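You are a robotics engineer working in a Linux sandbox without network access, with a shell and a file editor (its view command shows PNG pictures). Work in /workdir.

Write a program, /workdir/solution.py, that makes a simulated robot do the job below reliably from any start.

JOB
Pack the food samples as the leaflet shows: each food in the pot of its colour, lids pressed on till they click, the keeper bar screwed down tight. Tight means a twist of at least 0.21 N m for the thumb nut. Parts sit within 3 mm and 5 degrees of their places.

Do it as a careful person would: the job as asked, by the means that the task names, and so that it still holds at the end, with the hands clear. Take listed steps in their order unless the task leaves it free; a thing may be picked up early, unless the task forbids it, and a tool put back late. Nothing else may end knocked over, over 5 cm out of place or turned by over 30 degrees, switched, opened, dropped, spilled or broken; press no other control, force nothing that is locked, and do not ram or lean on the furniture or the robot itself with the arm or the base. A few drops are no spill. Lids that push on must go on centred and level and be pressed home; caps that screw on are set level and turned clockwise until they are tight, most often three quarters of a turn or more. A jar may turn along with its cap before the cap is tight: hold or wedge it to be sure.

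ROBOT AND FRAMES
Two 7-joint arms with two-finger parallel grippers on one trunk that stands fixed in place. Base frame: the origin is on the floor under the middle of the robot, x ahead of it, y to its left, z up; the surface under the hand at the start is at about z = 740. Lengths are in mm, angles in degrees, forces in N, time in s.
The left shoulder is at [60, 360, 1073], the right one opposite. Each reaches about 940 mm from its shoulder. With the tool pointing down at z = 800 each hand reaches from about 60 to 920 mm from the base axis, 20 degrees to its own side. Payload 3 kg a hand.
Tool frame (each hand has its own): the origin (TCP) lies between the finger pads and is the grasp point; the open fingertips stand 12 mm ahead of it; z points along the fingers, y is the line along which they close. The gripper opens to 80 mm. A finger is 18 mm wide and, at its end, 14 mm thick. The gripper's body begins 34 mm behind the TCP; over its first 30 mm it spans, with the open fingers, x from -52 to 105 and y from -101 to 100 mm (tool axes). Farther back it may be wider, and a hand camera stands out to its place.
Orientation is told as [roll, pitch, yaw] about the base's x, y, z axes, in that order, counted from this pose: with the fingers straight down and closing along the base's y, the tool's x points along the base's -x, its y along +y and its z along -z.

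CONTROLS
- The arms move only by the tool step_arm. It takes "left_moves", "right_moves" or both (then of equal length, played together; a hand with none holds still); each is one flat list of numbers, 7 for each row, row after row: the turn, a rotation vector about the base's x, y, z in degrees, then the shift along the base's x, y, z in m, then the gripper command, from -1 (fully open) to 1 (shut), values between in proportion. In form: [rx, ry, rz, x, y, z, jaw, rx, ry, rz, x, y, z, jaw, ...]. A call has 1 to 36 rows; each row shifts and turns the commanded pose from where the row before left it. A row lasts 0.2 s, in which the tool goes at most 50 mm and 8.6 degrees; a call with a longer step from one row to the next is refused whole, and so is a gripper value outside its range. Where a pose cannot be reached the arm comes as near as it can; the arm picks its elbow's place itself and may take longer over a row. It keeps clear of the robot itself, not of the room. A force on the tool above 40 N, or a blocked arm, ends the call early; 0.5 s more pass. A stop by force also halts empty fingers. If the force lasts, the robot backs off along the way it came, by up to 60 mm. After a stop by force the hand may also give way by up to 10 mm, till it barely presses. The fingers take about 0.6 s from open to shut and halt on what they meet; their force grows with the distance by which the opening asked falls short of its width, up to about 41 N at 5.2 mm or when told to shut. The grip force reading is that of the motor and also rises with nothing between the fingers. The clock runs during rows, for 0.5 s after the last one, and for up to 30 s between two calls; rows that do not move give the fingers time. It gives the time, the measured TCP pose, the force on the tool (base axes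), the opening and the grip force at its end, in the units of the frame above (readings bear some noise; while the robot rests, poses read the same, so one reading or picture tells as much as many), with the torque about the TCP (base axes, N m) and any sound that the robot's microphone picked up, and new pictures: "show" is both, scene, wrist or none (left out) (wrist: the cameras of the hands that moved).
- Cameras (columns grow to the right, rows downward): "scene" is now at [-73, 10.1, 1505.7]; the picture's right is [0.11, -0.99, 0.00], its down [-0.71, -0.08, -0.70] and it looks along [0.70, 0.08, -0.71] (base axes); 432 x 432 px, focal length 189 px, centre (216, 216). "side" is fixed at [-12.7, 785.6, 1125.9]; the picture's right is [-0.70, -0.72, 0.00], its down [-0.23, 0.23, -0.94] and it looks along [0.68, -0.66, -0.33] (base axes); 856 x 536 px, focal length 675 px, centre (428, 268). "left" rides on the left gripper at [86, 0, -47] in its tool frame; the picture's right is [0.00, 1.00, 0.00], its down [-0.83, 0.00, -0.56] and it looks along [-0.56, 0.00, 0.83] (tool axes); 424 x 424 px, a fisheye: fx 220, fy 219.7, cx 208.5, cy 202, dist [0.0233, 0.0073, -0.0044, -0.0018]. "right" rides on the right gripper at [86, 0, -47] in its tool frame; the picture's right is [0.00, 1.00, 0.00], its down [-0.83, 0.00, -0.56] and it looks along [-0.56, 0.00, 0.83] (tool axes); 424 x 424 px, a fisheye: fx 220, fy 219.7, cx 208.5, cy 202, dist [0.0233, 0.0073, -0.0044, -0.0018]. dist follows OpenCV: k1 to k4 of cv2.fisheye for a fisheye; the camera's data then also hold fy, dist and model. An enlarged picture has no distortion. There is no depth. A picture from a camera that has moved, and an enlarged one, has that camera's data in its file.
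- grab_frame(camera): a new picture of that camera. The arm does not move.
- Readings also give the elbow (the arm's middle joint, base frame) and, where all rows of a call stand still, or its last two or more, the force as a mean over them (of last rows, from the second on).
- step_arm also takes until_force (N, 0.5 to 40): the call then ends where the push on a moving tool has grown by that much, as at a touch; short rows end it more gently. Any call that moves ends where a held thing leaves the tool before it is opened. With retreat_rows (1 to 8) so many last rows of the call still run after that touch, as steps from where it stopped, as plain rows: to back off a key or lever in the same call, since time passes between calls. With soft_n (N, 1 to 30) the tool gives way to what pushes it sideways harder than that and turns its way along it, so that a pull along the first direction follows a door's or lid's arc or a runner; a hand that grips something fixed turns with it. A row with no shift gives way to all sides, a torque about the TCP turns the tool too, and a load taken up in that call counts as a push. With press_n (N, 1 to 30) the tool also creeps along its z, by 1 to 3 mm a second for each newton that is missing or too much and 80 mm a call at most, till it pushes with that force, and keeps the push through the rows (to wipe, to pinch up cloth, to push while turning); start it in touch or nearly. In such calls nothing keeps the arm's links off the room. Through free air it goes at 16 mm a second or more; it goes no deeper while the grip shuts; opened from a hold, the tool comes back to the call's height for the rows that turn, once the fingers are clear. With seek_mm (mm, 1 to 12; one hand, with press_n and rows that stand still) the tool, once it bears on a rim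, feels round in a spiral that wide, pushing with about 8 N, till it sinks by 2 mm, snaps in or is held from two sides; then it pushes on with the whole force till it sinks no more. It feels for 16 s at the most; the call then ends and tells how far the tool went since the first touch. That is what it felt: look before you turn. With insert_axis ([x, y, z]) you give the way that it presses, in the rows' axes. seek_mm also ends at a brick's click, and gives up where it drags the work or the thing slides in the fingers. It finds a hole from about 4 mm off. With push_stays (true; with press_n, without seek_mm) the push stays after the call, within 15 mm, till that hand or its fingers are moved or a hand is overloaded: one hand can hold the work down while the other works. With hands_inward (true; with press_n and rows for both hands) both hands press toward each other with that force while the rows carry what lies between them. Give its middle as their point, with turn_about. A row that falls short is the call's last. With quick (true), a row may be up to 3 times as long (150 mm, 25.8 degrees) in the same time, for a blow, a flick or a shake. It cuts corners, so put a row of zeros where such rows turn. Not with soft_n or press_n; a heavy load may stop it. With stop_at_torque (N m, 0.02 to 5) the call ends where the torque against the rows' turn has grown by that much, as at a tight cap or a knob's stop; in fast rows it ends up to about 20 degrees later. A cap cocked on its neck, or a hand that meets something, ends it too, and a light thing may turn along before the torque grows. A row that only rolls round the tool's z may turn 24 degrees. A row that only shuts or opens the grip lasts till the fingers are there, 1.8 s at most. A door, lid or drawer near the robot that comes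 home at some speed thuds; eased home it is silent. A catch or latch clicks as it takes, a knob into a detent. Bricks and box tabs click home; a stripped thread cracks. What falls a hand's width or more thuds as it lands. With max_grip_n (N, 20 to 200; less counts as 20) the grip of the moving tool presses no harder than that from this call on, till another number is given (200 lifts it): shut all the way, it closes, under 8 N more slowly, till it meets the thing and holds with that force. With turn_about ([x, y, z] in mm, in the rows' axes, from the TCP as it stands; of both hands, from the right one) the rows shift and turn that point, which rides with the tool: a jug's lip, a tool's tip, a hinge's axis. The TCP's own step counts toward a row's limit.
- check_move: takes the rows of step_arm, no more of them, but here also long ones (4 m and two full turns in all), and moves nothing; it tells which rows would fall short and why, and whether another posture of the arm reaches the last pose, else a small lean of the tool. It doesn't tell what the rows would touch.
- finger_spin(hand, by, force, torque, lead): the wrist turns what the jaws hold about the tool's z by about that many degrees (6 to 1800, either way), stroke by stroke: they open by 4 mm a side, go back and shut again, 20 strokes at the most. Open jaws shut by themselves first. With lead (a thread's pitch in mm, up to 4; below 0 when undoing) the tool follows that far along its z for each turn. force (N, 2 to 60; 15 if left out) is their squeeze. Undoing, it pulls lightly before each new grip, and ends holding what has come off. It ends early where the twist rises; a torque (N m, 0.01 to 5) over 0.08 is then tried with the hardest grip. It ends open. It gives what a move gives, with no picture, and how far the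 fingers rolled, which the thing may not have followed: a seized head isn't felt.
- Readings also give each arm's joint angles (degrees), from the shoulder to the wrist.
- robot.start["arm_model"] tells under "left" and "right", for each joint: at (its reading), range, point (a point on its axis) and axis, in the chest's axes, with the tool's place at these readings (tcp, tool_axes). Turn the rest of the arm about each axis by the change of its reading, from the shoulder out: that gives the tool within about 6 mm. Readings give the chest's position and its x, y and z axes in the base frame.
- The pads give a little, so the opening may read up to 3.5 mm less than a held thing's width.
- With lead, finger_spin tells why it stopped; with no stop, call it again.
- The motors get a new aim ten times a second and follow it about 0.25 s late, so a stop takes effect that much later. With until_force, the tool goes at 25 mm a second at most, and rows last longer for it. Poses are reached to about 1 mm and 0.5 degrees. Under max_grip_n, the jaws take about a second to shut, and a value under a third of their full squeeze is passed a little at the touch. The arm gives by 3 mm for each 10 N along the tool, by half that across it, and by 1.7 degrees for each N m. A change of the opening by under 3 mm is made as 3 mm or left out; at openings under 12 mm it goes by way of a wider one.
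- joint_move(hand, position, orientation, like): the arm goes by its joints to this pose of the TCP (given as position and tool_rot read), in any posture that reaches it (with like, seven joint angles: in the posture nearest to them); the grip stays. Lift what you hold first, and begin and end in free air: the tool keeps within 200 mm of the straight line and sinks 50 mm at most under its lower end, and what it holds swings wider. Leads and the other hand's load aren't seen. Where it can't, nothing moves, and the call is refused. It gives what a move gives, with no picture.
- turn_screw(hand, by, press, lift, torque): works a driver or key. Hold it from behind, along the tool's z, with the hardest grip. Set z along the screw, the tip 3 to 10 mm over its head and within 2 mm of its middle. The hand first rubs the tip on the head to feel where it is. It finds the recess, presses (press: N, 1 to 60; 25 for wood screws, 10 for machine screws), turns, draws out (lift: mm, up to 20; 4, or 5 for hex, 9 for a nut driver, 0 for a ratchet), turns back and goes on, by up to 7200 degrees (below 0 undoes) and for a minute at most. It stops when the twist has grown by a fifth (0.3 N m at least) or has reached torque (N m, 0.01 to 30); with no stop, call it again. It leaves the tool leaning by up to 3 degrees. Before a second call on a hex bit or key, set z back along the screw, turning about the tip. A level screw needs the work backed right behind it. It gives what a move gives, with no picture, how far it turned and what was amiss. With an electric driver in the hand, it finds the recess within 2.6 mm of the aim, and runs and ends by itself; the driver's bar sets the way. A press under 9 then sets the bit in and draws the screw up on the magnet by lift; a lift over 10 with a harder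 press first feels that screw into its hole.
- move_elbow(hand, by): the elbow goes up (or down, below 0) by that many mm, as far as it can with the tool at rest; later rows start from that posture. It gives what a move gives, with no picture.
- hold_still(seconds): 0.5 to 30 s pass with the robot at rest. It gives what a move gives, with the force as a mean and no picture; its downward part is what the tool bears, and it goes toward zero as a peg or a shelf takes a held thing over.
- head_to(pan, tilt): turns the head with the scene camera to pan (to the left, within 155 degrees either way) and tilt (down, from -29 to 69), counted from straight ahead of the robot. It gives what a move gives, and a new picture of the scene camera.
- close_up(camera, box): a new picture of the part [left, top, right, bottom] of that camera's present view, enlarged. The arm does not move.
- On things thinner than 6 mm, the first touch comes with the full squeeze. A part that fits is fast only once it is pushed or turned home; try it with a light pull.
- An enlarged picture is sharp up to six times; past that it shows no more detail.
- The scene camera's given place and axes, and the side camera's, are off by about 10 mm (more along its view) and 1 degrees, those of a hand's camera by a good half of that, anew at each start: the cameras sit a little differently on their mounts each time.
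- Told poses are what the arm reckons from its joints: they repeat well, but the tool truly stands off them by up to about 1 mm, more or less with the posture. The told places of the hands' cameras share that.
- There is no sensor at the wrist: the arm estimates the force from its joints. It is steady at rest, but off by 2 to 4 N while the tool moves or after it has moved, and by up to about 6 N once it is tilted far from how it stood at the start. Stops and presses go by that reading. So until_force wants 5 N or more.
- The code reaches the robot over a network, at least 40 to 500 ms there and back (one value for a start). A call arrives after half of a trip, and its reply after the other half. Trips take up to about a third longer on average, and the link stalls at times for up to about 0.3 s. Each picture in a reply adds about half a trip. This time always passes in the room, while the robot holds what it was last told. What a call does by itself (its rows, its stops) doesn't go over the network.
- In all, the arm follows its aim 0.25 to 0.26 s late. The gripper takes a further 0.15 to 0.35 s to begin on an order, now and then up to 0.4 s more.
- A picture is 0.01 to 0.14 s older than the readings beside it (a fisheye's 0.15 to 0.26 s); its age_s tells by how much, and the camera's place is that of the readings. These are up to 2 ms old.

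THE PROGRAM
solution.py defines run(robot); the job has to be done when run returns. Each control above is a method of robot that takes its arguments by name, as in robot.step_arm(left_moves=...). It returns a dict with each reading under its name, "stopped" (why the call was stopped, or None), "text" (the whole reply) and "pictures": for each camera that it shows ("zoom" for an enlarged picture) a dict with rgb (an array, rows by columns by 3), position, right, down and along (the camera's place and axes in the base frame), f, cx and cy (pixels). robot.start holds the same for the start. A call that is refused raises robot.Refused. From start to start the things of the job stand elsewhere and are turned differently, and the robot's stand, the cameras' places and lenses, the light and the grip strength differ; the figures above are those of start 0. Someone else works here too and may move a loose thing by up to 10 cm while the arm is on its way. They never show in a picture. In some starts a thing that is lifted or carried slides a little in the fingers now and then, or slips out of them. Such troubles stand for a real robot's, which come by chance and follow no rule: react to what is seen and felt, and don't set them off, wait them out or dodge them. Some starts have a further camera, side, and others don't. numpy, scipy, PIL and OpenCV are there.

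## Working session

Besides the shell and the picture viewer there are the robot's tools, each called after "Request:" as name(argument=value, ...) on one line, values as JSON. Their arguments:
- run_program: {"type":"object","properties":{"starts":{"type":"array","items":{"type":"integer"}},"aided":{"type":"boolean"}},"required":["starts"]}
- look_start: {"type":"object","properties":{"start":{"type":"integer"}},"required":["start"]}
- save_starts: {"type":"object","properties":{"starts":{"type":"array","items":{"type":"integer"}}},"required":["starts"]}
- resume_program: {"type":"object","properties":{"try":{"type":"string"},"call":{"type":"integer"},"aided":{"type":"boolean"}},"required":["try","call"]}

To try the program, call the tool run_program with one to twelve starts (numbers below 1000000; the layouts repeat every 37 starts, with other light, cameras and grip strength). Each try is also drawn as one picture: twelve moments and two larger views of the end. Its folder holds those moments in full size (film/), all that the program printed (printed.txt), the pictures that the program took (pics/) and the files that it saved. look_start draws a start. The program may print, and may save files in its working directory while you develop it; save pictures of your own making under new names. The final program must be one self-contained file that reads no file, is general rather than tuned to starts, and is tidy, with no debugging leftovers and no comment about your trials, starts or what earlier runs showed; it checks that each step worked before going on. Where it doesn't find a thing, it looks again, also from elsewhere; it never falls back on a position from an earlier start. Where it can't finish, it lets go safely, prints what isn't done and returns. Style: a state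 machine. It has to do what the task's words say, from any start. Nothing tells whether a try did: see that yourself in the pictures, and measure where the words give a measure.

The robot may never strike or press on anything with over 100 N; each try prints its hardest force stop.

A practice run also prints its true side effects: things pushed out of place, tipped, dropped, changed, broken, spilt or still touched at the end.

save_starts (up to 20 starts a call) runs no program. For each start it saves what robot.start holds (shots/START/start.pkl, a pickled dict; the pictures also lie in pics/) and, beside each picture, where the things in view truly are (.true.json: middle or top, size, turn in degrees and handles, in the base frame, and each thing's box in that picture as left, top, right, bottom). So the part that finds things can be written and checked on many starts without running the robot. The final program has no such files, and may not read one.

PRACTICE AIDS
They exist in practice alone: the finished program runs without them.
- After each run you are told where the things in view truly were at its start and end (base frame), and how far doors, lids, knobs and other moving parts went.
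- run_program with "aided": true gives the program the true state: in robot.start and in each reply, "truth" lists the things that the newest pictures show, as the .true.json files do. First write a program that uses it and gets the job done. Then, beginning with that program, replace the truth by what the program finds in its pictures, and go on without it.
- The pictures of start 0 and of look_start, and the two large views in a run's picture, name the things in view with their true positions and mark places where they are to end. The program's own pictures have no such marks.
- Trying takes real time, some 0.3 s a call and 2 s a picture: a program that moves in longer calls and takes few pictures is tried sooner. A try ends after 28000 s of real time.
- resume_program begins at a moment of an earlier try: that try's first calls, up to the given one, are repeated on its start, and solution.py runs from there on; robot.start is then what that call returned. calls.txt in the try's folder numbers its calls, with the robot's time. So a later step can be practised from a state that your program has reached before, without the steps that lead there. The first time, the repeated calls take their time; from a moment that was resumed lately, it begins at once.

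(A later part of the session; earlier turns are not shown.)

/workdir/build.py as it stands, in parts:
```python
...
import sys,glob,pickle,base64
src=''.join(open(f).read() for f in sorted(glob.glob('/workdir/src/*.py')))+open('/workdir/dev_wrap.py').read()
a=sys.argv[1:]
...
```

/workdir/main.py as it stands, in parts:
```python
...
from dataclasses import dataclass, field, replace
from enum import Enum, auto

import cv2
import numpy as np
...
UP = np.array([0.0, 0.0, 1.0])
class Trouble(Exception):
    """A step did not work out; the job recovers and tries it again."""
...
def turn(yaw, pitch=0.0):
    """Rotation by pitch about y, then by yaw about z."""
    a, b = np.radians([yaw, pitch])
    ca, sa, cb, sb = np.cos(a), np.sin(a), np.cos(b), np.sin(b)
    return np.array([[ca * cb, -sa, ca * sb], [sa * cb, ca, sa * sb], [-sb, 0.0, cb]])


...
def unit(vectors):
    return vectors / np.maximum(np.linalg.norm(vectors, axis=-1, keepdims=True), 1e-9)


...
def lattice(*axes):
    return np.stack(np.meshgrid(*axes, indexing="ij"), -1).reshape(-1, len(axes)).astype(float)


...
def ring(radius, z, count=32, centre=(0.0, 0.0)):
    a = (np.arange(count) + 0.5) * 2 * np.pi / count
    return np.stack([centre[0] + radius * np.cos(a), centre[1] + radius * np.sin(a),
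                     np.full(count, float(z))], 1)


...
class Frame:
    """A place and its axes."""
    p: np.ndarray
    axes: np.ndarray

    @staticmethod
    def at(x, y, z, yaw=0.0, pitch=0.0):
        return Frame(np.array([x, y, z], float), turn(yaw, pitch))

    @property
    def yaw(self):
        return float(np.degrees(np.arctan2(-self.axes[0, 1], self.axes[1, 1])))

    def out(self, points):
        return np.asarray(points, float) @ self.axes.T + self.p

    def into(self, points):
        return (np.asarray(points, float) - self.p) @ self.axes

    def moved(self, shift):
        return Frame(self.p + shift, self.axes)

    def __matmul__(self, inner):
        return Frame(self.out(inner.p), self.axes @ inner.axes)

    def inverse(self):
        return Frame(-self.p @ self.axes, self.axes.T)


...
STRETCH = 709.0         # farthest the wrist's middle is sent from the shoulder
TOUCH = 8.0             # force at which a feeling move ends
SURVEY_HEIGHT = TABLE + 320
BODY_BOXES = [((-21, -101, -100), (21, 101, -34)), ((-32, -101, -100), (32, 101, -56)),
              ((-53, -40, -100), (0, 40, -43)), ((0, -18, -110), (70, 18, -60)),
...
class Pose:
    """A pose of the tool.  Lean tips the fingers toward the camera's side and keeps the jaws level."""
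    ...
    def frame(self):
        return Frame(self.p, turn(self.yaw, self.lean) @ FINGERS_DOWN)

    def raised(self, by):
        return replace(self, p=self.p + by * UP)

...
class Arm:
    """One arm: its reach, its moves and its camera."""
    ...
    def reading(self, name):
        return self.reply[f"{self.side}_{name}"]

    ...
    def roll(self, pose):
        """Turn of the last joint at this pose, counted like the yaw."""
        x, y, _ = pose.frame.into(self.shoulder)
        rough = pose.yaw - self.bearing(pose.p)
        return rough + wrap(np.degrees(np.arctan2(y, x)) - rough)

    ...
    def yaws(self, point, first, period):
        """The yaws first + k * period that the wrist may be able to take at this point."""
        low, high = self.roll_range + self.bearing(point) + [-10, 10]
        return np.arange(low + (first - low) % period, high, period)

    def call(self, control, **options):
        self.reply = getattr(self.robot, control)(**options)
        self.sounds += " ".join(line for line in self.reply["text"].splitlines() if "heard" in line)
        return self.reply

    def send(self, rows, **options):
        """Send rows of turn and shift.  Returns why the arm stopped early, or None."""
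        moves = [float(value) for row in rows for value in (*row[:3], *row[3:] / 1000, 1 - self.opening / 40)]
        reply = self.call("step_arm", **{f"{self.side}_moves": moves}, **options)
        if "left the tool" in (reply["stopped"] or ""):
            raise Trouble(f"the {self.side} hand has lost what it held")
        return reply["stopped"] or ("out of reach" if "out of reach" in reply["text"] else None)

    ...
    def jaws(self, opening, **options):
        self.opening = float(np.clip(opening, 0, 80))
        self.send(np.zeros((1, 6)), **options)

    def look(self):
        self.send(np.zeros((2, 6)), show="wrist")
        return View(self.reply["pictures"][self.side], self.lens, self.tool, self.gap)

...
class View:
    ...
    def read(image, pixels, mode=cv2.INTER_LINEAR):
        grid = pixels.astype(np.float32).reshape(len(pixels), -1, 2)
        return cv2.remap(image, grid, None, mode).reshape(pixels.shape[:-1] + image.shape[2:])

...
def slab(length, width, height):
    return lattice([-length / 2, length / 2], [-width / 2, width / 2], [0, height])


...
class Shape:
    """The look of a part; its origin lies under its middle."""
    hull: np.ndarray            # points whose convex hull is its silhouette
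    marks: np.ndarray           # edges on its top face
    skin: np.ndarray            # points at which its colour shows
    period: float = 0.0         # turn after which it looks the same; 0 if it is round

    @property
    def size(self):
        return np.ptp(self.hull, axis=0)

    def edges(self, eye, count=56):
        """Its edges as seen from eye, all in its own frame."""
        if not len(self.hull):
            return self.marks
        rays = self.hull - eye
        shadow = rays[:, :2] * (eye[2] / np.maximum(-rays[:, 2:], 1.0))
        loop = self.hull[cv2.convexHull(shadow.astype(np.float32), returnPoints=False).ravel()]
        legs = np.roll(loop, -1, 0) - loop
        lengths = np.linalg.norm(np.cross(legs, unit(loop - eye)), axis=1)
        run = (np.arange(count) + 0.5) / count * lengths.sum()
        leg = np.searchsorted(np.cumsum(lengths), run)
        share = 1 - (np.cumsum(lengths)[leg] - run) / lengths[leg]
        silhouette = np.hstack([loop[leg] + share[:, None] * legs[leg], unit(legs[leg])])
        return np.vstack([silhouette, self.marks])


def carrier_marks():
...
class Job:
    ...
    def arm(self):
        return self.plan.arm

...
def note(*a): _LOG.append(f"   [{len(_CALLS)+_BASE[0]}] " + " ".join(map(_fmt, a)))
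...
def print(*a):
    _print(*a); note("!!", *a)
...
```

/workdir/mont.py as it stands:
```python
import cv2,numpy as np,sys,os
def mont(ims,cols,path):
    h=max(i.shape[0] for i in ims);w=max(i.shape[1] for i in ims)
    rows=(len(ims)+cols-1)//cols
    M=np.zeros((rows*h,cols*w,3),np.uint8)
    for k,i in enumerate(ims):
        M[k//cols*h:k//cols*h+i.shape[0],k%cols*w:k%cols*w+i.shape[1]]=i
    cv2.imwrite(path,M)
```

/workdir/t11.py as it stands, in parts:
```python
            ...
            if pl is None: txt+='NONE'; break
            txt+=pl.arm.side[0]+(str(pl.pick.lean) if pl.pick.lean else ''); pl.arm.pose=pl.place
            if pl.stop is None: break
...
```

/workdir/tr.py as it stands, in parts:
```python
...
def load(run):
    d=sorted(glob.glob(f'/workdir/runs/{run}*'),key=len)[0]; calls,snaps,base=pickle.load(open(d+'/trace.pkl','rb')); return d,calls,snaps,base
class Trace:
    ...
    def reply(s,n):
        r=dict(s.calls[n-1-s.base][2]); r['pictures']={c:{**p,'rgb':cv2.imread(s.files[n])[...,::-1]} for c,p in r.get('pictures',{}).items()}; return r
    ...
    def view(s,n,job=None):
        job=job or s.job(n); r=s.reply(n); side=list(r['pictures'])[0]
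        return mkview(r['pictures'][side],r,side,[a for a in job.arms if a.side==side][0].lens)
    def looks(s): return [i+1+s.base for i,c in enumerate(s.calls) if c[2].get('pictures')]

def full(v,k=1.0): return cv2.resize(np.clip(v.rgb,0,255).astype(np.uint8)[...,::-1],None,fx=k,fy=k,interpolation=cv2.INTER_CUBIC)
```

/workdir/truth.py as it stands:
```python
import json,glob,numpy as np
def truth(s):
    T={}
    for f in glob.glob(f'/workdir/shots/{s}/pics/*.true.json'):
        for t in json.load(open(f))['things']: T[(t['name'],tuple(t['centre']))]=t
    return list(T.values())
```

```bash
cd /workdir; for r in 026_start5 027_start5 028_start16 029_start5 030_start17; do echo $r; head -c 1500 runs/$r/printed.txt; done; cat x4.py; tail -30 runs/030_start17/log.txt | cut -c1-400
```

```text
026_start5
2162.0
12: g29.1 0.16|0.11 0.10|0.06 0.07 =0.04 s0.0 
24: g28.8 0.06|0.39 0.37|0.16 0.16 =0.22 s0.5 
36: g28.6 0.17|0.68 0.65|0.18 0.18 =0.49 s1.1 
48: g29.1 0.18|0.31 0.28|0.10 0.10 =0.20 s0.5 
60: g29.1 0.10|0.61 0.58|0.12 0.13 =0.47 s1.1 
72: g28.6 0.17|0.50 0.50|0.16 0.15 =0.34 s0.5 
84: g29.4 0.14|0.24 0.19|0.16 0.15 =0.06 s0.0 
96: g28.8 0.14|0.61 0.55|0.07 0.07 =0.51 s0.8 
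108: g29.1 0.08|0.31 0.29|0.01 0.02 =0.28 s0.5 
120: g29.4 0.02|0.60 0.62|0.18 0.18 =0.43 s1.1 
132: g28.6 0.21|0.54 0.52|0.11 0.11 =0.42 s1.0 
144: g29.4 0.12|0.14 0.11|0.06 0.06 =0.07 s0.0 
156: g28.8 0.05|0.58 0.56|0.08 0.07 =0.49 s1.1 
168: g29.1 0.08|0.30 0.34|0.06 0.06 =0.26 s0.6 
027_start5
2040.0
2069: g28.6 0.05|0.19 0.17|0.17 0.18 =0.00 s0.0  
2099: g28.6 0.16|0.16 0.14|0.15 0.15 =0.00 s0.0  
2130: g28.6 0.14|0.20 0.20|0.23 0.23 =-0.03 s0.0  
2159: g28.6 0.23|0.21 0.21|0.21 0.20 =0.00 s0.0  
2182: g28.6 0.20|0.23 0.21|0.24 0.24 =-0.02 s0.0  stopped in row 24 (left hand): the torque grew by the amount asked; the commanded pose is 
2189: g28.6 0.23|0.21 0.20|0.20 0.19 =0.01 s0.0  stopped in row 8 (left hand): the torque grew by the amount asked; the commanded pose is n
2189: g28.6 0.19|-0.01 0.02|0.16 0.17 =-0.16 s-0.1  stopped in row 3 (left hand): the torque grew by the amount asked; the commanded pose is n
2190: g28.6 0.17|0.12 0.13|0.13 0.13 =-0.01 s-0.1  stopped in row 3 (left hand): the torque grew by the amount asked; the commanded pose is n
2190: g28.6 0.13|0.08 0.08|0.10 0.10 =-0.02 s-0.0  stopped in row 3 (left hand): the torque grew by the amount asked; the commanded pose is n
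2190: g28.6 0.11|0.09 0.08|0.11 0.11 =-0.03 s0.0  stopped in row 3 (left hand): the torque grew by the amount asked; the commanded pose is n
028_start16
watermelon 25.3: 24.7 0.1/0.1 | 24.3: 24.7 0.1/0.0 | 23.8: 23.9 1.0/0.6 | 23.3: 23.6 2.4/1.9 | 22.8: 23.2 3.2/3.0 | 22.3: 22.8 3.1/3.7 | 21.8: 22.8 3.8/3.9 | 21.3: 22.4 7.1/6.7 | 20.8: 22.4 7.5/8.0 | 22.3: 23.2 2.9/4.1 | 23.3: 23.6 1.8/1.5
23.2 2.6
ecent call last):
  File "solution.py", line 1738, in run
    globals().get("experiment", lambda j, s: j.run(s))(job, State[RESUME[1]])
    ~~~~~~~~~~~~~~~~~~~~~~~~~~~~~~~~~~~~~~~~~~~~~~~~~~^^^^^^^^^^^^^^^^^^^^^^^
  File "solution.py", line 1755, in experiment
    a.jaws(w+5,max_grip_n=200 ); a.jaws(w+d); g,f=a.gap,a.reading('grasp_force'); a.send(np.zeros((10,6)))
                                 ~~~~~~^^^^^
  File "solution.py", line 263, in jaws
    self.send(np.zeros((1, 6)), **options)
    ~~~~~~~~~^^^^^^^^^^^^^^^^^^^^^^^^^^^^^
  File "solution.py", line 216, in send
    raise Trouble(f"the {self.side} hand has lost what it held")
<run_path>.Trouble: the left hand has lost what it held

029_start5

open 0.08 2101:0.09 2104:0.12 2106:0.14 2108:0.08 2110:0.04 2111:0.07 2114:0.06 2116:0.06 2118:0.05 2120:0.06 2122:0.05 2124:0.05 2125:0.07 2128:0.14 2130:0.17 2132:0.17 2134:0.14 2136:0.13 2137:0.16 2140:0.10 2142:0.08 2144:0.05 2146:0.04 2147:0.06 2149:0.13 2152:0.16 2154:0.17 2155:0.17 2158:0.14 2160:0.16 2162:0.13 2163:0.20 2165:0.20 2168:0.26 2169:0.36 =0.17
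back open 0.19 2168:0.01 2166:0.06 2164:0.10 2162:0.15 2160:0.14 2158:0.20 2156:0.14 2154:0.22 2152:0.19 2150:0.11 2148:0.10 2146:0.12 2144:0.11 2142:0.12 2140:0.10 2138:0.04 2136:0.10 2134:0.05 2131:0.08 2130:0.07 2128:0.03 2126:0.06 =-0.02 
open 0.08 2128:0.11 2130:0.13 2132:0.15 2134:0.10 2135:0.12 2137:0.15 2140:0.21 2142:0.18 2144:0.14 2145:0.11 2147:0.13 2150:0.17 2152:0.14 2154:0.15 2156:0.11 2157:0.11 2160:0.20 2162:0.25 2164:0.21 2166:0.21 2168:0.23 2170:0.27 2171:0.34 2173:0.36 2175:0.27 2177:0.28 2179:0.33 2181:0.36 2183:0.23 2185:0.33 2187:0.36 2189:0.33 2191:0.31 2193:0.27 2195:0.33 2197:0.33 2199:0.31 2201:0.29 2203:0.37 2205:0.33 2207:0.20 2209:0.30 2211:0.29 2213:0.33 2215:0.36 2217:0.35 2219:0.34 2221:0.34 2223:0.39 2225:0.41 2227:0.26 2229:0.34 2231:0.22 2233:0.18 2235:0.24 2237:0.21 2239:0.19 2241:0.25 2243:0.31 2245:0.28 =0.23
back open 0.05 2244:-0.02 2242:-0.22 2240:-0.22 2238:-0.18 2236:-0.16 2234:-0.10 2232:-0.03 2230:-0.03 2228:-0.07 2226:-0.10 2224:0.00 2222:0.00 2220:0.07 2218:0.12 2216:0.18 2214:0.17 2212:0.15 2210:0.15 2208:0.20 2206:0.17 2204:0.15 2202:0.15 =0.02
030_start17
open 0.26 2:0.36 5:0.31 7:0.46 9:0.44 12:0.40 14:0.43 17:0.63 P1 =0.32 S1 wait
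 open 0.30 19:0.37 22:0.31 P3 25:0.37 S3 28:0.24 30:0.32 32:0.44 35:0.34 37:0.33 40:0.36 42:0.31 45:0.36 47:0.28 49:0.31 52:0.45 55:0.48 57:0.54 P1 60:0.45 S1 62:0.43 65:0.46 67:0.63 P2 69:0.79 =0.65 S2 wait
 open 0.13 72:0.54 74:0.43 77:0.55 P2 79:0.74 =0.54 S2 wait
 open 0.20 82:0.57 P2 85:0.40 87:0.58 89:0.37 92:0.40 94:0.45 97:0.25 100:0.18 102:0.18 104:0.35 107:0.59 109:0.57 112:0.69 =0.46 S2 wait
 back open 0.23 111:0.15 109:0.29 107:0.08 105:0.07 103:0.07 101:-0.02 99:0.00 97:0.00 95:0.13 93:0.12 91:0.00 89:0.10 87:0.10 85:0.08 83:0.21 81:0.12 79:0.15 77:0.13 75:0.07 73:0.21 71:0.24 69:0.10 67:0.20 65:0.12 =-0.05 wait

def experiment(j,s):
    a=j.arm; out=[]; total=0
    a.opening=44; p=a.pose; y=a.bearing(p.p)+a.roll_range[1]-15; a.go(Pose(p.p,y,0)); a.settle(Pose(np.array([*j.bench.carrier.p[:2],p.p[2]]),y-6,0))
    y0=a.pose.yaw; a.sounds=''
    def snd():
        s=a.sounds; a.sounds=''; return (' P%d'%s.count('pop') if 'pop' in s else '')+(' S%d'%s.count('snap') if 'snap' in s else '')+(' CRACK' if 'crack' in s else '')
    def step(d):
        a.send([np.array([0,0,-d,0,0,-d/288.])]); out.append('%.0f:%.2f%s'%(total+y0-a.pose.yaw,a.reading('torque')[2],snd())); return a.reading('torque')[2]
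    def release():
        t=a.reading('torque')[2]; a.jaws(40); out.append('=%.2f%s'%(t-a.reading('torque')[2],snd())); a.call('hold_still',seconds=3); out.append('wait'+snd()+'\n')
    for lim in (0.25,0.4,0.45,0.45):
        base=a.reading('torque')[2]; out.append('open %.2f'%base); a.jaws(0,max_grip_n=200)
        for k in range(25):
            if step(2.5)>base+lim: break
        release()
    out.append('back open %.2f'%a.reading('torque')[2]); a.jaws(0)
    for k in range(24): step(-2.)
    release()
    print(' '.join(out))
   [600] << step_arm None heard: pop
   [601] << step_arm None heard: snap
   [605] << step_arm None heard: pop, pop, pop
   [606] << step_arm None heard: snap, snap, snap
   [619] << step_arm None heard: pop
   [620] << step_arm None heard: snap
   [623] << step_arm None heard: pop, pop
   [625] << step_arm None heard: snap, snap
   [630] << step_arm None heard: pop, pop
   [632] << step_arm None heard: snap, snap
   [634] << step_arm None heard: pop, pop
   [648] << step_arm None heard: snap, snap
   [676] !! open 0.26 2:0.36 5:0.31 7:0.46 9:0.44 12:0.40 14:0.43 17:0.63 P1 =0.32 S1 wait
 open 0.30 19:0.37 22:0.31 P3 25:0.37 S3 28:0.24 30:0.32 32:0.44 35:0.34 37:0.33 40:0.36 42:0.31 45:0.36 47:0.28 49:0.31 52:0.45 55:0.48 57:0.54 P1 60:0.45 S1 62:0.43 65:0.46 67:0.63 P2 69:0.79 =0.65 S2 wait
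 open 0.13 72:0.54 74:0.43 77:0.55 P2 79:0.74 =0.54 S2 wait
 open 0.20 82:0.57 P2 85:0.40 87:0.58 89:0.37 92:0.40 94:0.45 97:0.25 100:0.18 102:0.18 104:0.35 107:0.59 109:0.57 112:0.69 =0.46 S2 wait
 back open 0.23 111:0.15 109:0.29 107:0.08 105:0.07 103:0.07 101:-0.02 99:0.00 97:0.00 95:0.13 93:0.12 91:0.00 89:0.10 87:0.10 85:0.08 83:0.21 81:0.12 79:0.15 77:0.13 75:0.07 73:0.21 71:0.24 69:0.10 67:0.20 65:0.12 =-0.05 wait
```

```bash
cd /workdir; grep -n "plan keeper" -A22 runs/025_start2/log.txt | cut -c1-330 | head -40; cat > t22.py <<'E'
from tr import *
for s in (2,4,6,7,9,10,11,13,16,17):
    T=Trace(f'025_start{s}')
    for side in ('left','right'):
        J=np.array([c[2][side+'_joint angles'] for c in T.calls]); print(s,side,J.min(0).round(0),J.max(0).round(0))
T=Trace('025_start2')
for i,c in enumerate(T.calls):
    if i>len(T.calls)-130 and 'right_moves' in c[1] and len(c[1]['right_moves'])>30: print(i,np.round(c[2]['right_position']),np.round(c[2]['right_tool_rot']),np.round(c[2]['right_joint angles']),np.round(c[2]['right_elbow']))
E
python3 t22.py | cut -c1-200 | head -48
```

```text
448:   [502] plan keeper bar right 7.51 <[ 720. -155.  768.] y96 l0> <[625. 101. 812.] y89 l0> None
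449-   [505] score 0.87
450-   [505] sight keeper bar [ 718.95 -153.56  752.  ] [0.   0.01 0.  ] 95.82 True
451-[505] GRASP  t=1076
452-   [507] support 0.76 89
453-   [507] sight keeper bar [ 718.95 -152.95  752.  ] [-0.    0.61  0.  ] 95.86 True
454-   [510] gripped 53.80 54.00 32.60 [-0.35  0.75 -0.1 ]
455-   [511] held [ 0.32 -0.62 15.4 ] [0.3  0.55 0.  ] 0.58 81
456-[513] CARRY  t=1092
457-   [514] << step_arm None right hand out of reach, approached as far as the arm can: row 6 (row 6: joint 1 at its end (1 is at the shoulder); short by 38.0 mm and 1.0 degrees)
458-   [514] !! carry: the right arm stopped: out of reach
459-[514] RECOVER  t=1095
460-[515] CARRY  t=1097
461-   [516] << step_arm None right hand out of reach, approached as far as the arm can: row 1 (row 1: joint 1 at its end (1 is at the shoulder); short by 39.0 mm and 1.0 degrees)
462-   [516] !! carry: the right arm stopped: out of reach
463-[516] RECOVER  t=1098
464-[517] CARRY  t=1100
465-   [518] << step_arm None right hand out of reach, approached as far as the arm can: row 1 (row 1: joint 1 at its end (1 is at the shoulder); short by 38.0 mm and 1.0 degrees)
466-   [518] !! carry: the right arm stopped: out of reach
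467-[518] RECOVER  t=1101
468-[519] CARRY  t=1103
469-   [520] << step_arm None right hand out of reach, approached as far as the arm can: row 1 (row 1: joint 1 at its end (1 is at the shoulder); short by 38.0 mm and 1.0 degrees)
470-   [520] !! carry: the right arm stopped: out of reach
2 left [ -42.  -28.  -18.   49.  -64.    3. -171.] [ 38.  77.  36. 155.   6.  86.  75.]
2 right [  -7.  -93. -128.   55.  -93.   11.  -63.] [164.  60.  19. 148.  29.  92.  66.]
4 left [ -37.  -29.  -28.   52.  -37.    3. -167.] [ 45.  71.  36. 161.  11.  91.  84.]
4 right [-33. -28. -25.  56. -27.   8. -84.] [ 42.  68.  28. 148.   5.  91.  78.]
6 left [ -16.  -28.  -33.   71.  -24.    2. -116.] [ 42.  61.  28. 164.  20.  83.  74.]
6 right [ -18.  -38.  -52.   44.  -40.    6. -156.] [ 64.  75.  41. 154.  17.  92.  72.]
7 left [-41. -28. -19.  69. -40.  -0. -68.] [ 41.  60.  42. 166.   6.  80.  76.]
7 right [ -14.  -35.  -48.   60.  -40.   11. -159.] [ 86.  56.  40. 148.  38.  90.  91.]
9 left [ -16.  -28.  -33.   64.  -17.    4. -115.] [ 40.  52.  29. 150.  14.  88.  74.]
9 right [-13. -28. -30.  64. -25.   2. -66.] [ 53.  57.  28. 166.   8.  88.  73.]
10 left [-31. -28. -14.  53. -23.   1. -68.] [ 32.  70.  26. 157.   7.  81.  78.]
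10 right [ -7. -32. -45.  50. -25.  15. -60.] [ 54.  56.  21. 148.  15.  94.  66.]
11 left [ -68.  -28.  -18.   73.  -42.    1. -119.] [ 38.  62.  47. 166.  10.  81.  77.]
11 right [ -12.  -34.  -48.   50.  -28.   12. -158.] [ 84.  65.  26. 149.  37.  94.  68.]
13 left [ -32.  -28.  -30.   78.  -50.    2. -121.] [ 52.  58.  56. 160.  12.  80.  88.]
13 right [-14. -35. -48.  47. -28.   6. -63.] [ 66.  73.  26. 159.  17.  96.  72.]
16 left [-22. -28. -25.  62. -21.   2. -69.] [ 36.  63.  28. 165.  11.  86.  75.]
16 right [-26. -32. -43.  50. -24.   4. -69.] [ 57.  63.  27. 162.   5.  94.  77.]
17 left [ -30.  -28.  -26.   61.  -43.    1. -174.] [ 45.  69.  44. 163.  19.  82.  84.]
17 right [-15. -32. -44.  57. -24.  10. -92.] [ 80.  64.  28. 150.  25.  91.  69.]
503 [ 719. -155.  868.] [ 0.  0. 96.] [ 156.  -55. -126.   90.  -50.   61.  -52.] [ 349. -417. 1214.]
505 [ 719. -153.  796.] [ 0. -0. 96.] [ 157.  -64. -127.   88.  -57.   58.  -50.] [ 366. -421. 1168.]
508 [ 719. -152.  768.] [ 0.  0. 96.] [ 157.  -67. -128.   87.  -60.   57.  -49.] [ 372. -419. 1149.]
513 [652.  29. 856.] [ 0. -0. 92.] [164. -92. -90.  83. -92.  90. -26.] [ 386. -371. 1064.]
```

```bash
cd /workdir; cat > t22.py <<'E'
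from tr import *
for s,lo in ((2,30),(7,60)):
  T=Trace(f'025_start{s}'); last=None
  for i,c in enumerate(T.calls):
    J=np.array(c[2]['right_joint angles'])
    if last is None or abs(J[0]-last[0])>22: print(s,i,np.round(c[2]['right_position']),np.round(c[2]['right_tool_rot']),np.round(J),np.round(c[2]['right_elbow'])); last=J
print(T.calls[15][2]['left_joint angles'],T.calls[15][2]['right_joint angles'],T.calls[15][2]['left_position'])
E
python3 t22.py | cut -c1-200 | head -48
```

```text
2 0 [ 498. -161. 1060.] [ 0.  0. -0.] [ 19. -11.   6. 132.   1.  58.  24.] [  79. -345. 1399.]
2 6 [ 380. -621. 1060.] [-0. -0.  0.] [ -6. -27. -32. 144. -16.  60. -26.] [ -24. -395. 1387.]
2 16 [626.  98. 928.] [ 0.  0. 39.] [35. 41.  6. 80. -4. 59.  2.] [ 276. -200. 1259.]
2 26 [ 379. -619. 1060.] [0. 0. 0.] [ -7. -26. -30. 144. -15.  61. -27.] [ -21. -391. 1388.]
2 208 [523. -94. 866.] [-0.  0. 30.] [ 26.  17.   4. 131.  -2.  33.   2.] [ 210. -280. 1352.]
2 246 [ 380. -620. 1061.] [ 0.  0. -0.] [  0. -29. -37. 143. -19.  62. -24.] [ -33. -410. 1382.]
2 268 [ 581. -243.  866.] [ 0. -0. 30.] [ 28.  17. -15. 131.   8.  33. -23.] [ 220. -298. 1351.]
2 278 [576.  19. 861.] [-0.  0. -1.] [ 50.  32. -15. 107.  12.  42.  30.] [ 227. -191. 1297.]
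2 287 [ 380. -620. 1061.] [-0.  0.  0.] [ 16. -36. -50. 142. -30.  66. -15.] [ -61. -459. 1360.]
2 309 [ 517. -167.  865.] [ 0.  0. 30.] [ 55.  14. -31. 138.  14.  31. -17.] [ 178. -264. 1362.]
2 329 [ 380. -620. 1060.] [0. 0. 0.] [ 22. -41. -55. 142. -34.  69. -11.] [ -73. -487. 1343.]
2 503 [ 719. -155.  868.] [ 0.  0. 96.] [ 156.  -55. -126.   90.  -50.   61.  -52.] [ 349. -417. 1214.]
7 0 [ 470. -236. 1060.] [0. 0. 0.] [  8. -20.   8. 142.   3.  58.  14.] [  27. -353. 1398.]
7 16 [601. 117. 929.] [-0.  0. 41.] [ 32.  40.  13.  82. -10.  59.   5.] [ 275. -206. 1264.]
7 26 [ 380. -620. 1060.] [0. 0. 0.] [-13. -25. -24. 144. -12.  60. -30.] [ -12. -378. 1391.]
7 196 [ 504. -195.  866.] [-0.  0. 22.] [ 15.   9.   5. 143.  -2.  28.   1.] [ 185. -319. 1372.]
7 247 [536.  38. 863.] [ 0. -0. -8.] [ 49.  29.  -9. 112.   7.  40.  43.] [ 217. -200. 1311.]
7 255 [ 380. -620. 1060.] [-0.  0.  0.] [ 13. -35. -48. 143. -28.  65. -16.] [ -57. -451. 1364.]
7 461 [ 639. -201.  868.] [ 0.  0. 84.] [ 46.  29. -31. 116.  23.  41. -84.] [ 242. -235. 1314.]
7 488 [405.   8. 856.] [ 0.  0. 45.] [ 86.  18. -37. 136.  22.  31. -13.] [ 121. -202. 1352.]
7 507 [593. 112. 827.] [ 0.  0. 34.] [40. 46.  1. 86. -1. 48.  7.] [ 276. -174. 1232.]
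7 511 [593. 111. 820.] [   0.   -0. -138.] [  11.   56.   40.   84.  -40.   55. -159.] [ 342. -251. 1198.]
7 570 [597. 112. 821.] [-0.  0. 48.] [ 33.  48.  10.  85. -10.  48.  -1.] [ 294. -190. 1225.]
7 582 [ 380. -621. 1060.] [-0.  0.  0.] [ -8. -26. -29. 144. -14.  60. -28.] [ -18. -389. 1389.]
[-20.3, -24.1, -17.9, 144.1, -8.3, 59.3, -32.5] [-11.7, -25.3, -25.8, 143.8, -12.4, 59.9, -29.0] [379.0, 620.4, 1060.3]
```

```bash
cd /workdir; grep -n "plan keeper" -A40 runs/025_start11/log.txt | cut -c1-170 | grep -v "carrier [0-9]" | head -40; python3 - <<'E'
from tr import *
T=Trace('025_start11'); L=T.looks(); print(L[-30:])
E
python3 - <<'E'
import json,glob
for t in json.load(open(glob.glob('/workdir/shots/11/pics/*scene*.true.json')[0]))['things']:
    if 'bar' in t['name'] or 'carrier' in t['name']: print(t)
E
```

```text
446:   [491] plan keeper bar right 7.25 <[ 772. -157.  768.] y74 l0> <[607. 143. 811.] y95 l0> None
447-   [494] score 1.00
448-   [494] sight keeper bar [ 771.97 -155.93  752.  ] [-0. -0.  0.] 74.39 True
449-[494] GRASP  t=975
450-   [496] support 1.00 91
451-   [496] sight keeper bar [ 772.13 -156.    752.  ] [ 0.15 -0.07  0.  ] 74.39 True
452-   [499] gripped 53.60 54.00 37.10 [-0.23 -0.6  -0.1 ]
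453-   [500] held [-1.43 -0.24 15.41] [0.39 0.79 0.  ] 0.80 82
454-[502] CARRY  t=990
455-   [504] in hand [-0.13  0.02  0.44] 0.01 1.00 1.00 82 53.60
468-   [510] !! carry: the carrier is not in sight
469-[510] RECOVER  t=1026
470-[511] CARRY  t=1033
471-   [513] in hand [-0.09  0.05  0.41] 0.00 1.00 0.99 82 53.60
484-   [519] !! carry: the carrier is not in sight
485-[519] RECOVER  t=1072
486-[520] CARRY  t=1078
--
498:   [532] plan keeper bar right 6.99 <[ 751. -139.  756.] y-7 l0> <[607. 143. 811.] y95 l0> None
499-   [534] score 0.49
500-   [534] sight keeper bar [ 744.93 -137.54  752.  ] [0.01 0.   0.  ] 172.53 True
501-[534] GRASP  t=1109
502-   [536] support 0.49 90
503-   [536] sight keeper bar [ 740.83 -135.89  752.  ] [-4.09  1.65  0.  ] 172.30 True
504-   [539] gripped 0.00 54.00 25.90 [-0.33  0.49 -0.5 ]
505-   [539] !! grasp: the jaws do not hold the keeper bar
506-[539] RECOVER  t=1119
507-[542] CHOOSE ('bar', None) t=1124
508-[542] APPROACH  t=1124
509:   [542] plan keeper bar right 9.85 <[ 741. -136.  768.] y172 l0> <[607. 143. 811.] y95 l0> None
510-   [544] score 0.32
511-   [544] sight keeper bar [ 748.33 -136.97  752.  ] [ 7.49 -1.09  0.  ] 171.91 False
512-   [544] !! approach: the keeper bar is not where it was
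513-[544] RECOVER  t=1131
514-[547] CHOOSE ('bar', None) t=1136
515-[547] APPROACH  t=1136
516:   [547] plan keeper bar right 8.08 <[ 751. -140.  768.] y173 l0> <[607. 143. 811.] y95 l0> None
517-   [549] score 0.41
518-   [549] sight keeper bar [ 751.12 -140.05  752.  ] [ 0.52 -0.51  0.  ] 173.26 True
519-[549] GRASP  t=1139
[438, 442, 446, 463, 465, 467, 471, 475, 491, 494, 496, 500, 504, 506, 508, 510, 513, 515, 517, 519, 522, 527, 534, 536, 544, 549, 551, 556, 558, 560]
{'name': 'sample carrier', 'centre': [607.0, 144.0, 782.0], 'size': [250.0, 188.0, 84.0], 'yaw': -86.0, 'tilt': 0, 'foot_top_z': [740.0, 824.0], 'box': [203, 192, 255, 227]}
{'name': 'keeper bar', 'centre': [772.0, -156.0, 757.0], 'size': [220.0, 54.0, 10.0], 'yaw': -106.0, 'tilt': 0, 'foot_top_z': [752.0, 762.0], 'box': [269, 189, 311, 210]}
```

```bash
cd /workdir; python3 - <<'E'
from tr import *
T=Trace('025_start11')
ims=[full(T.view(n)) for n in (494,504,527,549)]
cv2.imwrite('v.png',np.vstack([np.hstack(ims[:2]),np.hstack(ims[2:])]))
E
```

```text
(no output)
```

View /workdir/v.png

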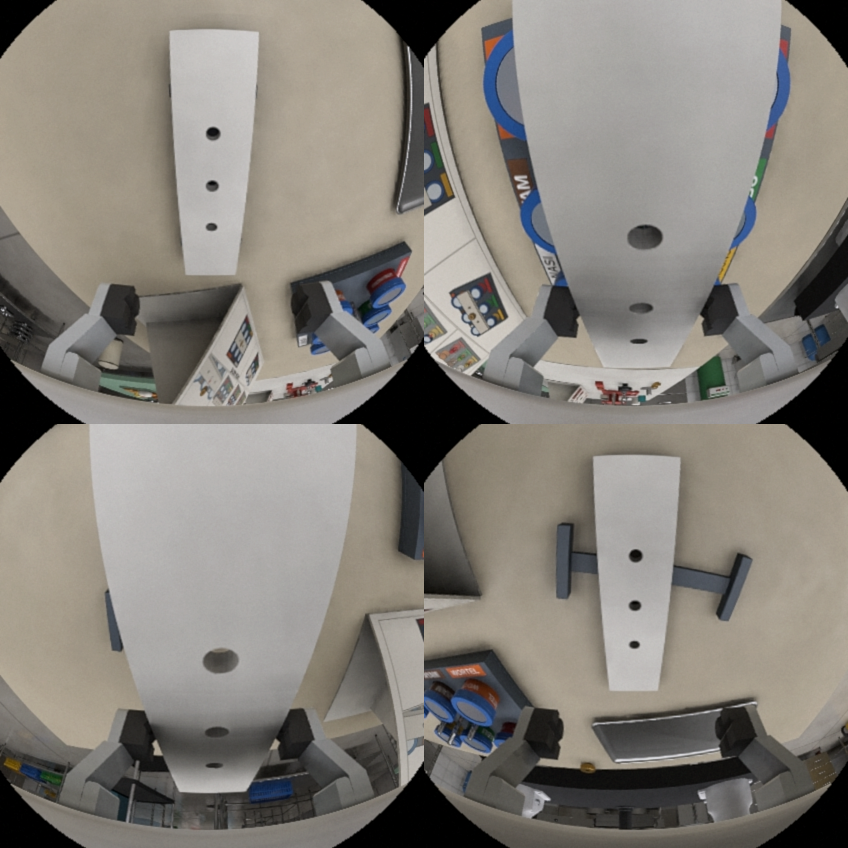

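```bash
cd /workdir; sed -i 's/; pl.arm.pose=pl.place//' t11.py; cat > t23.py <<'E'
from off import *
NM={'carrot round':'orange','chicken bite':'brown','rice ball':'white','watermelon cube':'red','chayote cube':'green','small corn round':'yellow'}
class R: pass
for s in (map(int,sys.argv[1:]) if sys.argv[1:] else range(37)):
    r=R(); r.start=pickle.load(open(f'shots/{s}/start.pkl','rb')); arms=[Arm(r,'left'),Arm(r,'right')]
    T={t['name']:t for t in truth(s)}; c=T['sample carrier']; b=T['keeper bar']
    def need(arm,t,z,leans,offs):
        best=1e9
        for yaw in arm.yaws(np.array(t['centre']),t['yaw'],180):
            for lean in leans:
                for o in offs:
                    pose=Pose(np.array([*t['centre'][:2],z])+o*turn(yaw)[:,0],yaw,lean)
                    if not arm.roll_range[0]<arm.roll(pose)<arm.roll_range[1]: continue
                    m=0
                    for p in (pose,pose.raised(60)):
                        x,y,zz=p.frame.into(arm.shoulder); m=max(m,np.hypot(np.hypot(x,y)-88,zz+207))
                    best=min(best,m)
        return round(best)
    out=[[need(a,t,z,(0,),(0,)),need(a,t,z,(0,18,-18),(0,)),need(a,t,z,(0,18,-18),(60,-60))] for a in arms for t,z in ((b,768),(c,812))]
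    if min(max(out[0][0],out[1][0]),max(out[2][0],out[3][0]))>695: print(s,'bar',b['centre'][:2],b['yaw'],'car',c['centre'][:2],c['yaw'],'L',*out[:2],'R',*out[2:])
E
python3 t23.py
```

```text
1 bar [816.0, -201.0] -105.0 car [771.0, 69.0] -92.0 L [859, 840, 823] [682, 664, 650] R [691, 669, 648] [744, 714, 687]
3 bar [827.0, -145.0] -81.0 car [703.0, 127.0] -85.0 L [836, 800, 763] [598, 577, 558] R [715, 712, 711] [721, 692, 665]
8 bar [837.0, -264.0] -84.0 car [663.0, -7.0] -92.0 L [914, 876, 836] [620, 594, 571] R [702, 702, 703] [613, 585, 559]
24 bar [905.0, -200.0] -89.0 car [755.0, 85.0] -94.0 L [931, 900, 870] [662, 647, 635] R [778, 771, 768] [739, 706, 675]
26 bar [790.0, -119.0] -109.0 car [666.0, 164.0] 88.0 L [791, 780, 771] [552, 539, 531] R [688, 657, 626] [715, 678, 641]
27 bar [739.0, -139.0] -81.0 car [680.0, 180.0] -86.0 L [761, 723, 685] [560, 543, 530] R [634, 628, 627] [736, 703, 672]
29 bar [671.0, -149.0] -97.0 car [667.0, 135.0] -90.0 L [714, 686, 659] [562, 545, 532] R [567, 546, 527] [697, 663, 629]
31 bar [722.0, -91.0] -99.0 car [673.0, 170.0] -178.0 L [720, 698, 678] [556, 505, 451] R [634, 608, 584] [724, 681, 638]
34 bar [755.0, -133.0] -76.0 car [665.0, 167.0] 75.0 L [770, 730, 688] [550, 550, 550] R [651, 651, 649] [717, 671, 623]
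35 bar [850.0, -238.0] -90.0 car [731.0, 81.0] -86.0 L [908, 875, 843] [641, 617, 597] R [718, 713, 710] [717, 690, 667]
```

```bash
cd /workdir; python3 - <<'E'
from tr import *
T=Trace('025_start14'); L=[n for n in T.looks() if n>47]; print(L)
ims=[full(T.view(n),0.75) for n in L[:4]]
T=Trace('025_start15'); L=[n for n in T.looks() if n>91]; print(L)
ims+=[full(T.view(n),0.75) for n in L[:4]]
cv2.imwrite('v.png',np.vstack([np.hstack(ims[:4]),np.hstack(ims[4:])]))
E
sed -n '/\[89\]/,$p' runs/025_start15/log.txt | cut -c1-150 | head -20
```

```text
[50, 52, 54, 56, 58, 60, 62, 64, 66, 68, 70, 72, 74, 76, 78, 80, 82, 84, 86, 88, 90, 92, 94, 96, 98, 100, 102, 104, 106, 108, 110, 112, 114, 116, 118, 120, 123, 125, 127, 129, 131, 133]
[94, 96, 98, 100, 102, 104, 106, 108, 110]
   [89] held [-0.11 -0.03 42.5 ] [ 0.19 -0.26  0.  ] 0.64 77
   [91] << step_arm stopped in row 4 (left hand): the held thing left the tool; the commanded pose is now the measured one
   [91] !! grasp: the left hand has lost what it held
[91] RECOVER  t=196
[92] CHOOSE ('pot', 'white') t=198
[92] SEARCH  t=198
[110] APPROACH  t=240
   [110] !! approach: no arm can bring the white pot to its place
[110] RECOVER  t=240
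[110] CHOOSE ('pot', 'white') t=240
[110] APPROACH  t=240
   [110] !! approach: no arm can bring the white pot to its place
[110] RECOVER  t=240
[110] CHOOSE ('pot', 'white') t=240
[110] APPROACH  t=240
   [110] !! approach: no arm can bring the white pot to its place
[110] RECOVER  t=240
[110] CHOOSE ('pot', 'white') t=240
[110] APPROACH  t=240
   [110] !! approach: no arm can bring the white pot to its place
```

View /workdir/v.png

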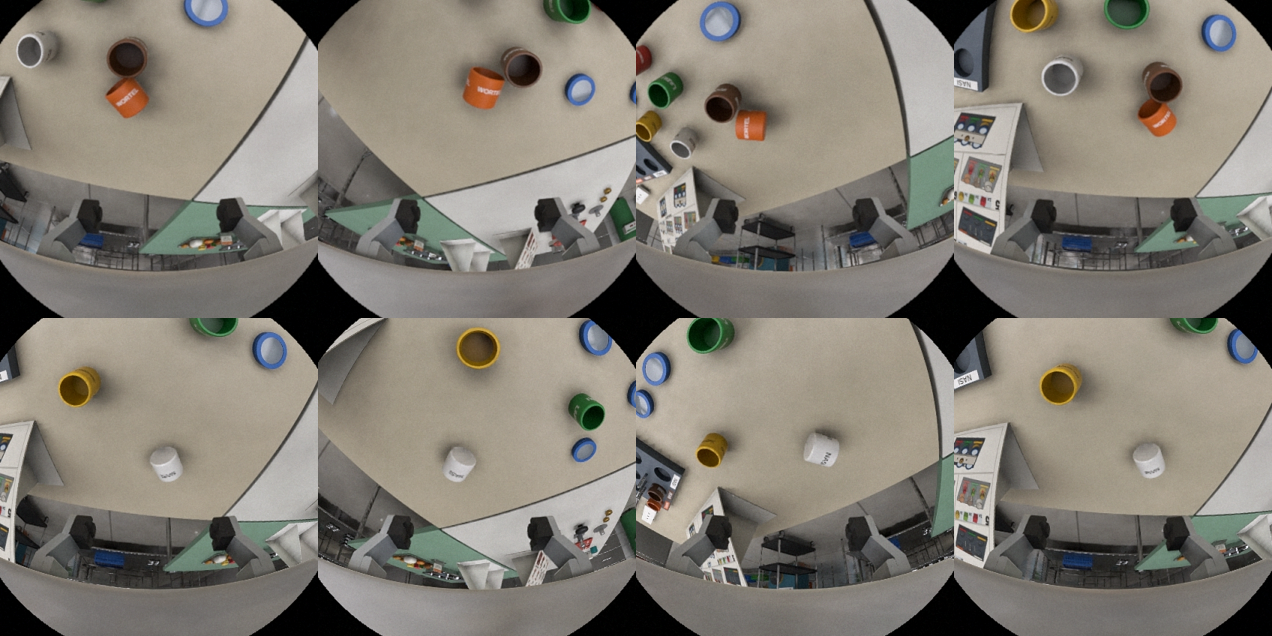

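```bash
cd /workdir; rm -rf src_v2; cp -r src src_v2; cat > ed.py <<'E'
def sub(f,a,b,n=1):
    p='/workdir/src/'+f+'.py' if '/' not in f else f; s=open(p).read(); assert s.count(a)==n,(f,s.count(a),a[:70]); open(p,'w').write(s.replace(a,b))
def between(f,a,z,b):
    p='/workdir/src/'+f+'.py'; s=open(p).read(); assert s.count(a)==1,(f,a); i=s.index(a); j=s.index(z,i+len(a)) if z else len(s); open(p,'w').write(s[:i]+b+s[j:])
E
cat > e1.py <<'E'
from ed import *
sub('a_head','from enum import Enum, auto\n','from enum import Enum, auto\nfrom functools import lru_cache\n')
# ---- arm
sub('b_arm','''    @property
    def tool(self):''','''    @property
    def squeeze(self):
        return self.reading("grasp_force")

    @property
    def twist(self):
        """Torque on the tool about the upright; only its changes are to be trusted."""
        return self.reading("torque")[2]

    @property
    def tool(self):''')
sub('b_arm','''        if "left the tool" in (reply["stopped"] or ""):
            raise Trouble(f"the {self.side} hand has lost what it held")
''','''        if np.any(rows) and "left the tool" in (reply["stopped"] or ""):
            raise Trouble(f"the {self.side} hand has lost what it held")
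''')
sub('b_arm','''    def look(self):''','''    def pinch(self, width):
        """Close on a soft thing a little further each time, till it is just held."""
        for opening in width - np.arange(1.2, 8, 1.0):
            self.jaws(opening, max_grip_n=20)
            note("pinch", opening, self.gap, self.squeeze)
            if self.squeeze > GENTLE:
                return
            self.jaws(opening + 5)      # the jaws do not make small steps

    def untwist(self):
        """Take back the elbow's sideways drift, which would bring the shoulder to its end."""
        if abs(self.reading("joint angles")[2]) > 30:
            before = self.reading("joint angles")
            self.call("move_elbow", hand=self.side, by=200)
            note("untwist", self.side, np.array(before), np.array(self.reading("joint angles")))

    def look(self):''')
sub('b_arm','''TOUCH = 8.0             # force at which a feeling move ends
''','''TOUCH = 8.0             # force at which a feeling move ends
GENTLE = 2.8            # squeeze that holds a food
''')
# ---- shapes
sub('d_shapes','''    return lattice([-length / 2, length / 2], [-width / 2, width / 2], [0, height])
''','''    return lattice(np.linspace(-length / 2, length / 2, 23), [-width / 2, 0, width / 2], [0, height])
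''')
sub('d_shapes','''    period: float = 0.0         # turn after which it looks the same; 0 if it is round

    @property
    def size(self):
        return np.ptp(self.hull, axis=0)
''','''    period: float = 0.0         # turn after which it looks the same; 0 if it is round
    pitch: float = 0.0          # how far its top is tipped toward x

    @property
    def size(self):
        return np.ptp(self.hull, axis=0)

    @property
    def middle(self):
        return (self.hull.min(0) + self.hull.max(0)) / 2

    @property
    def axis(self):
        return turn(0, self.pitch)[:, 2]
''')
sub('d_shapes','''        shadow = rays[:, :2] * (eye[2] / np.maximum(-rays[:, 2:], 1.0))
''','''        ahead = unit(np.clip(0, rays.min(0), rays.max(0)))
        shadow = rays @ np.linalg.svd([ahead])[2][1:].T / np.maximum(rays @ ahead, 1.0)[:, None]
''')
sub('d_shapes','''        return np.vstack([silhouette, self.marks])

''','''        return np.vstack([silhouette, self.marks[unit(eye - self.marks[:, :3]) @ self.axis > 0.2]])


@lru_cache(maxsize=None)
def tipped(shape, pitch):
    """The shape of a round part that has fallen: at pitch 90 it lies on its side, at 180 on its head."""
    if not pitch:
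        return shape
    axes = turn(0, pitch)
    hull = (shape.hull - shape.middle) @ axes.T
    hull = hull - hull[:, 2].min() * UP
    top = Frame(hull[:, 2].max() / 2 * UP - axes @ shape.middle, axes)
    marks = np.hstack([top.out(shape.marks[:, :3]), shape.marks[:, 3:] @ axes.T])
    skin = ring(0.3 * shape.size[1], 0.9 * hull[:, 2].max(), 16)
    return Shape(hull, marks, skin, 360 * (pitch < 180), pitch)

''')
E
python3 e1.py
```

```text
(no output)
```

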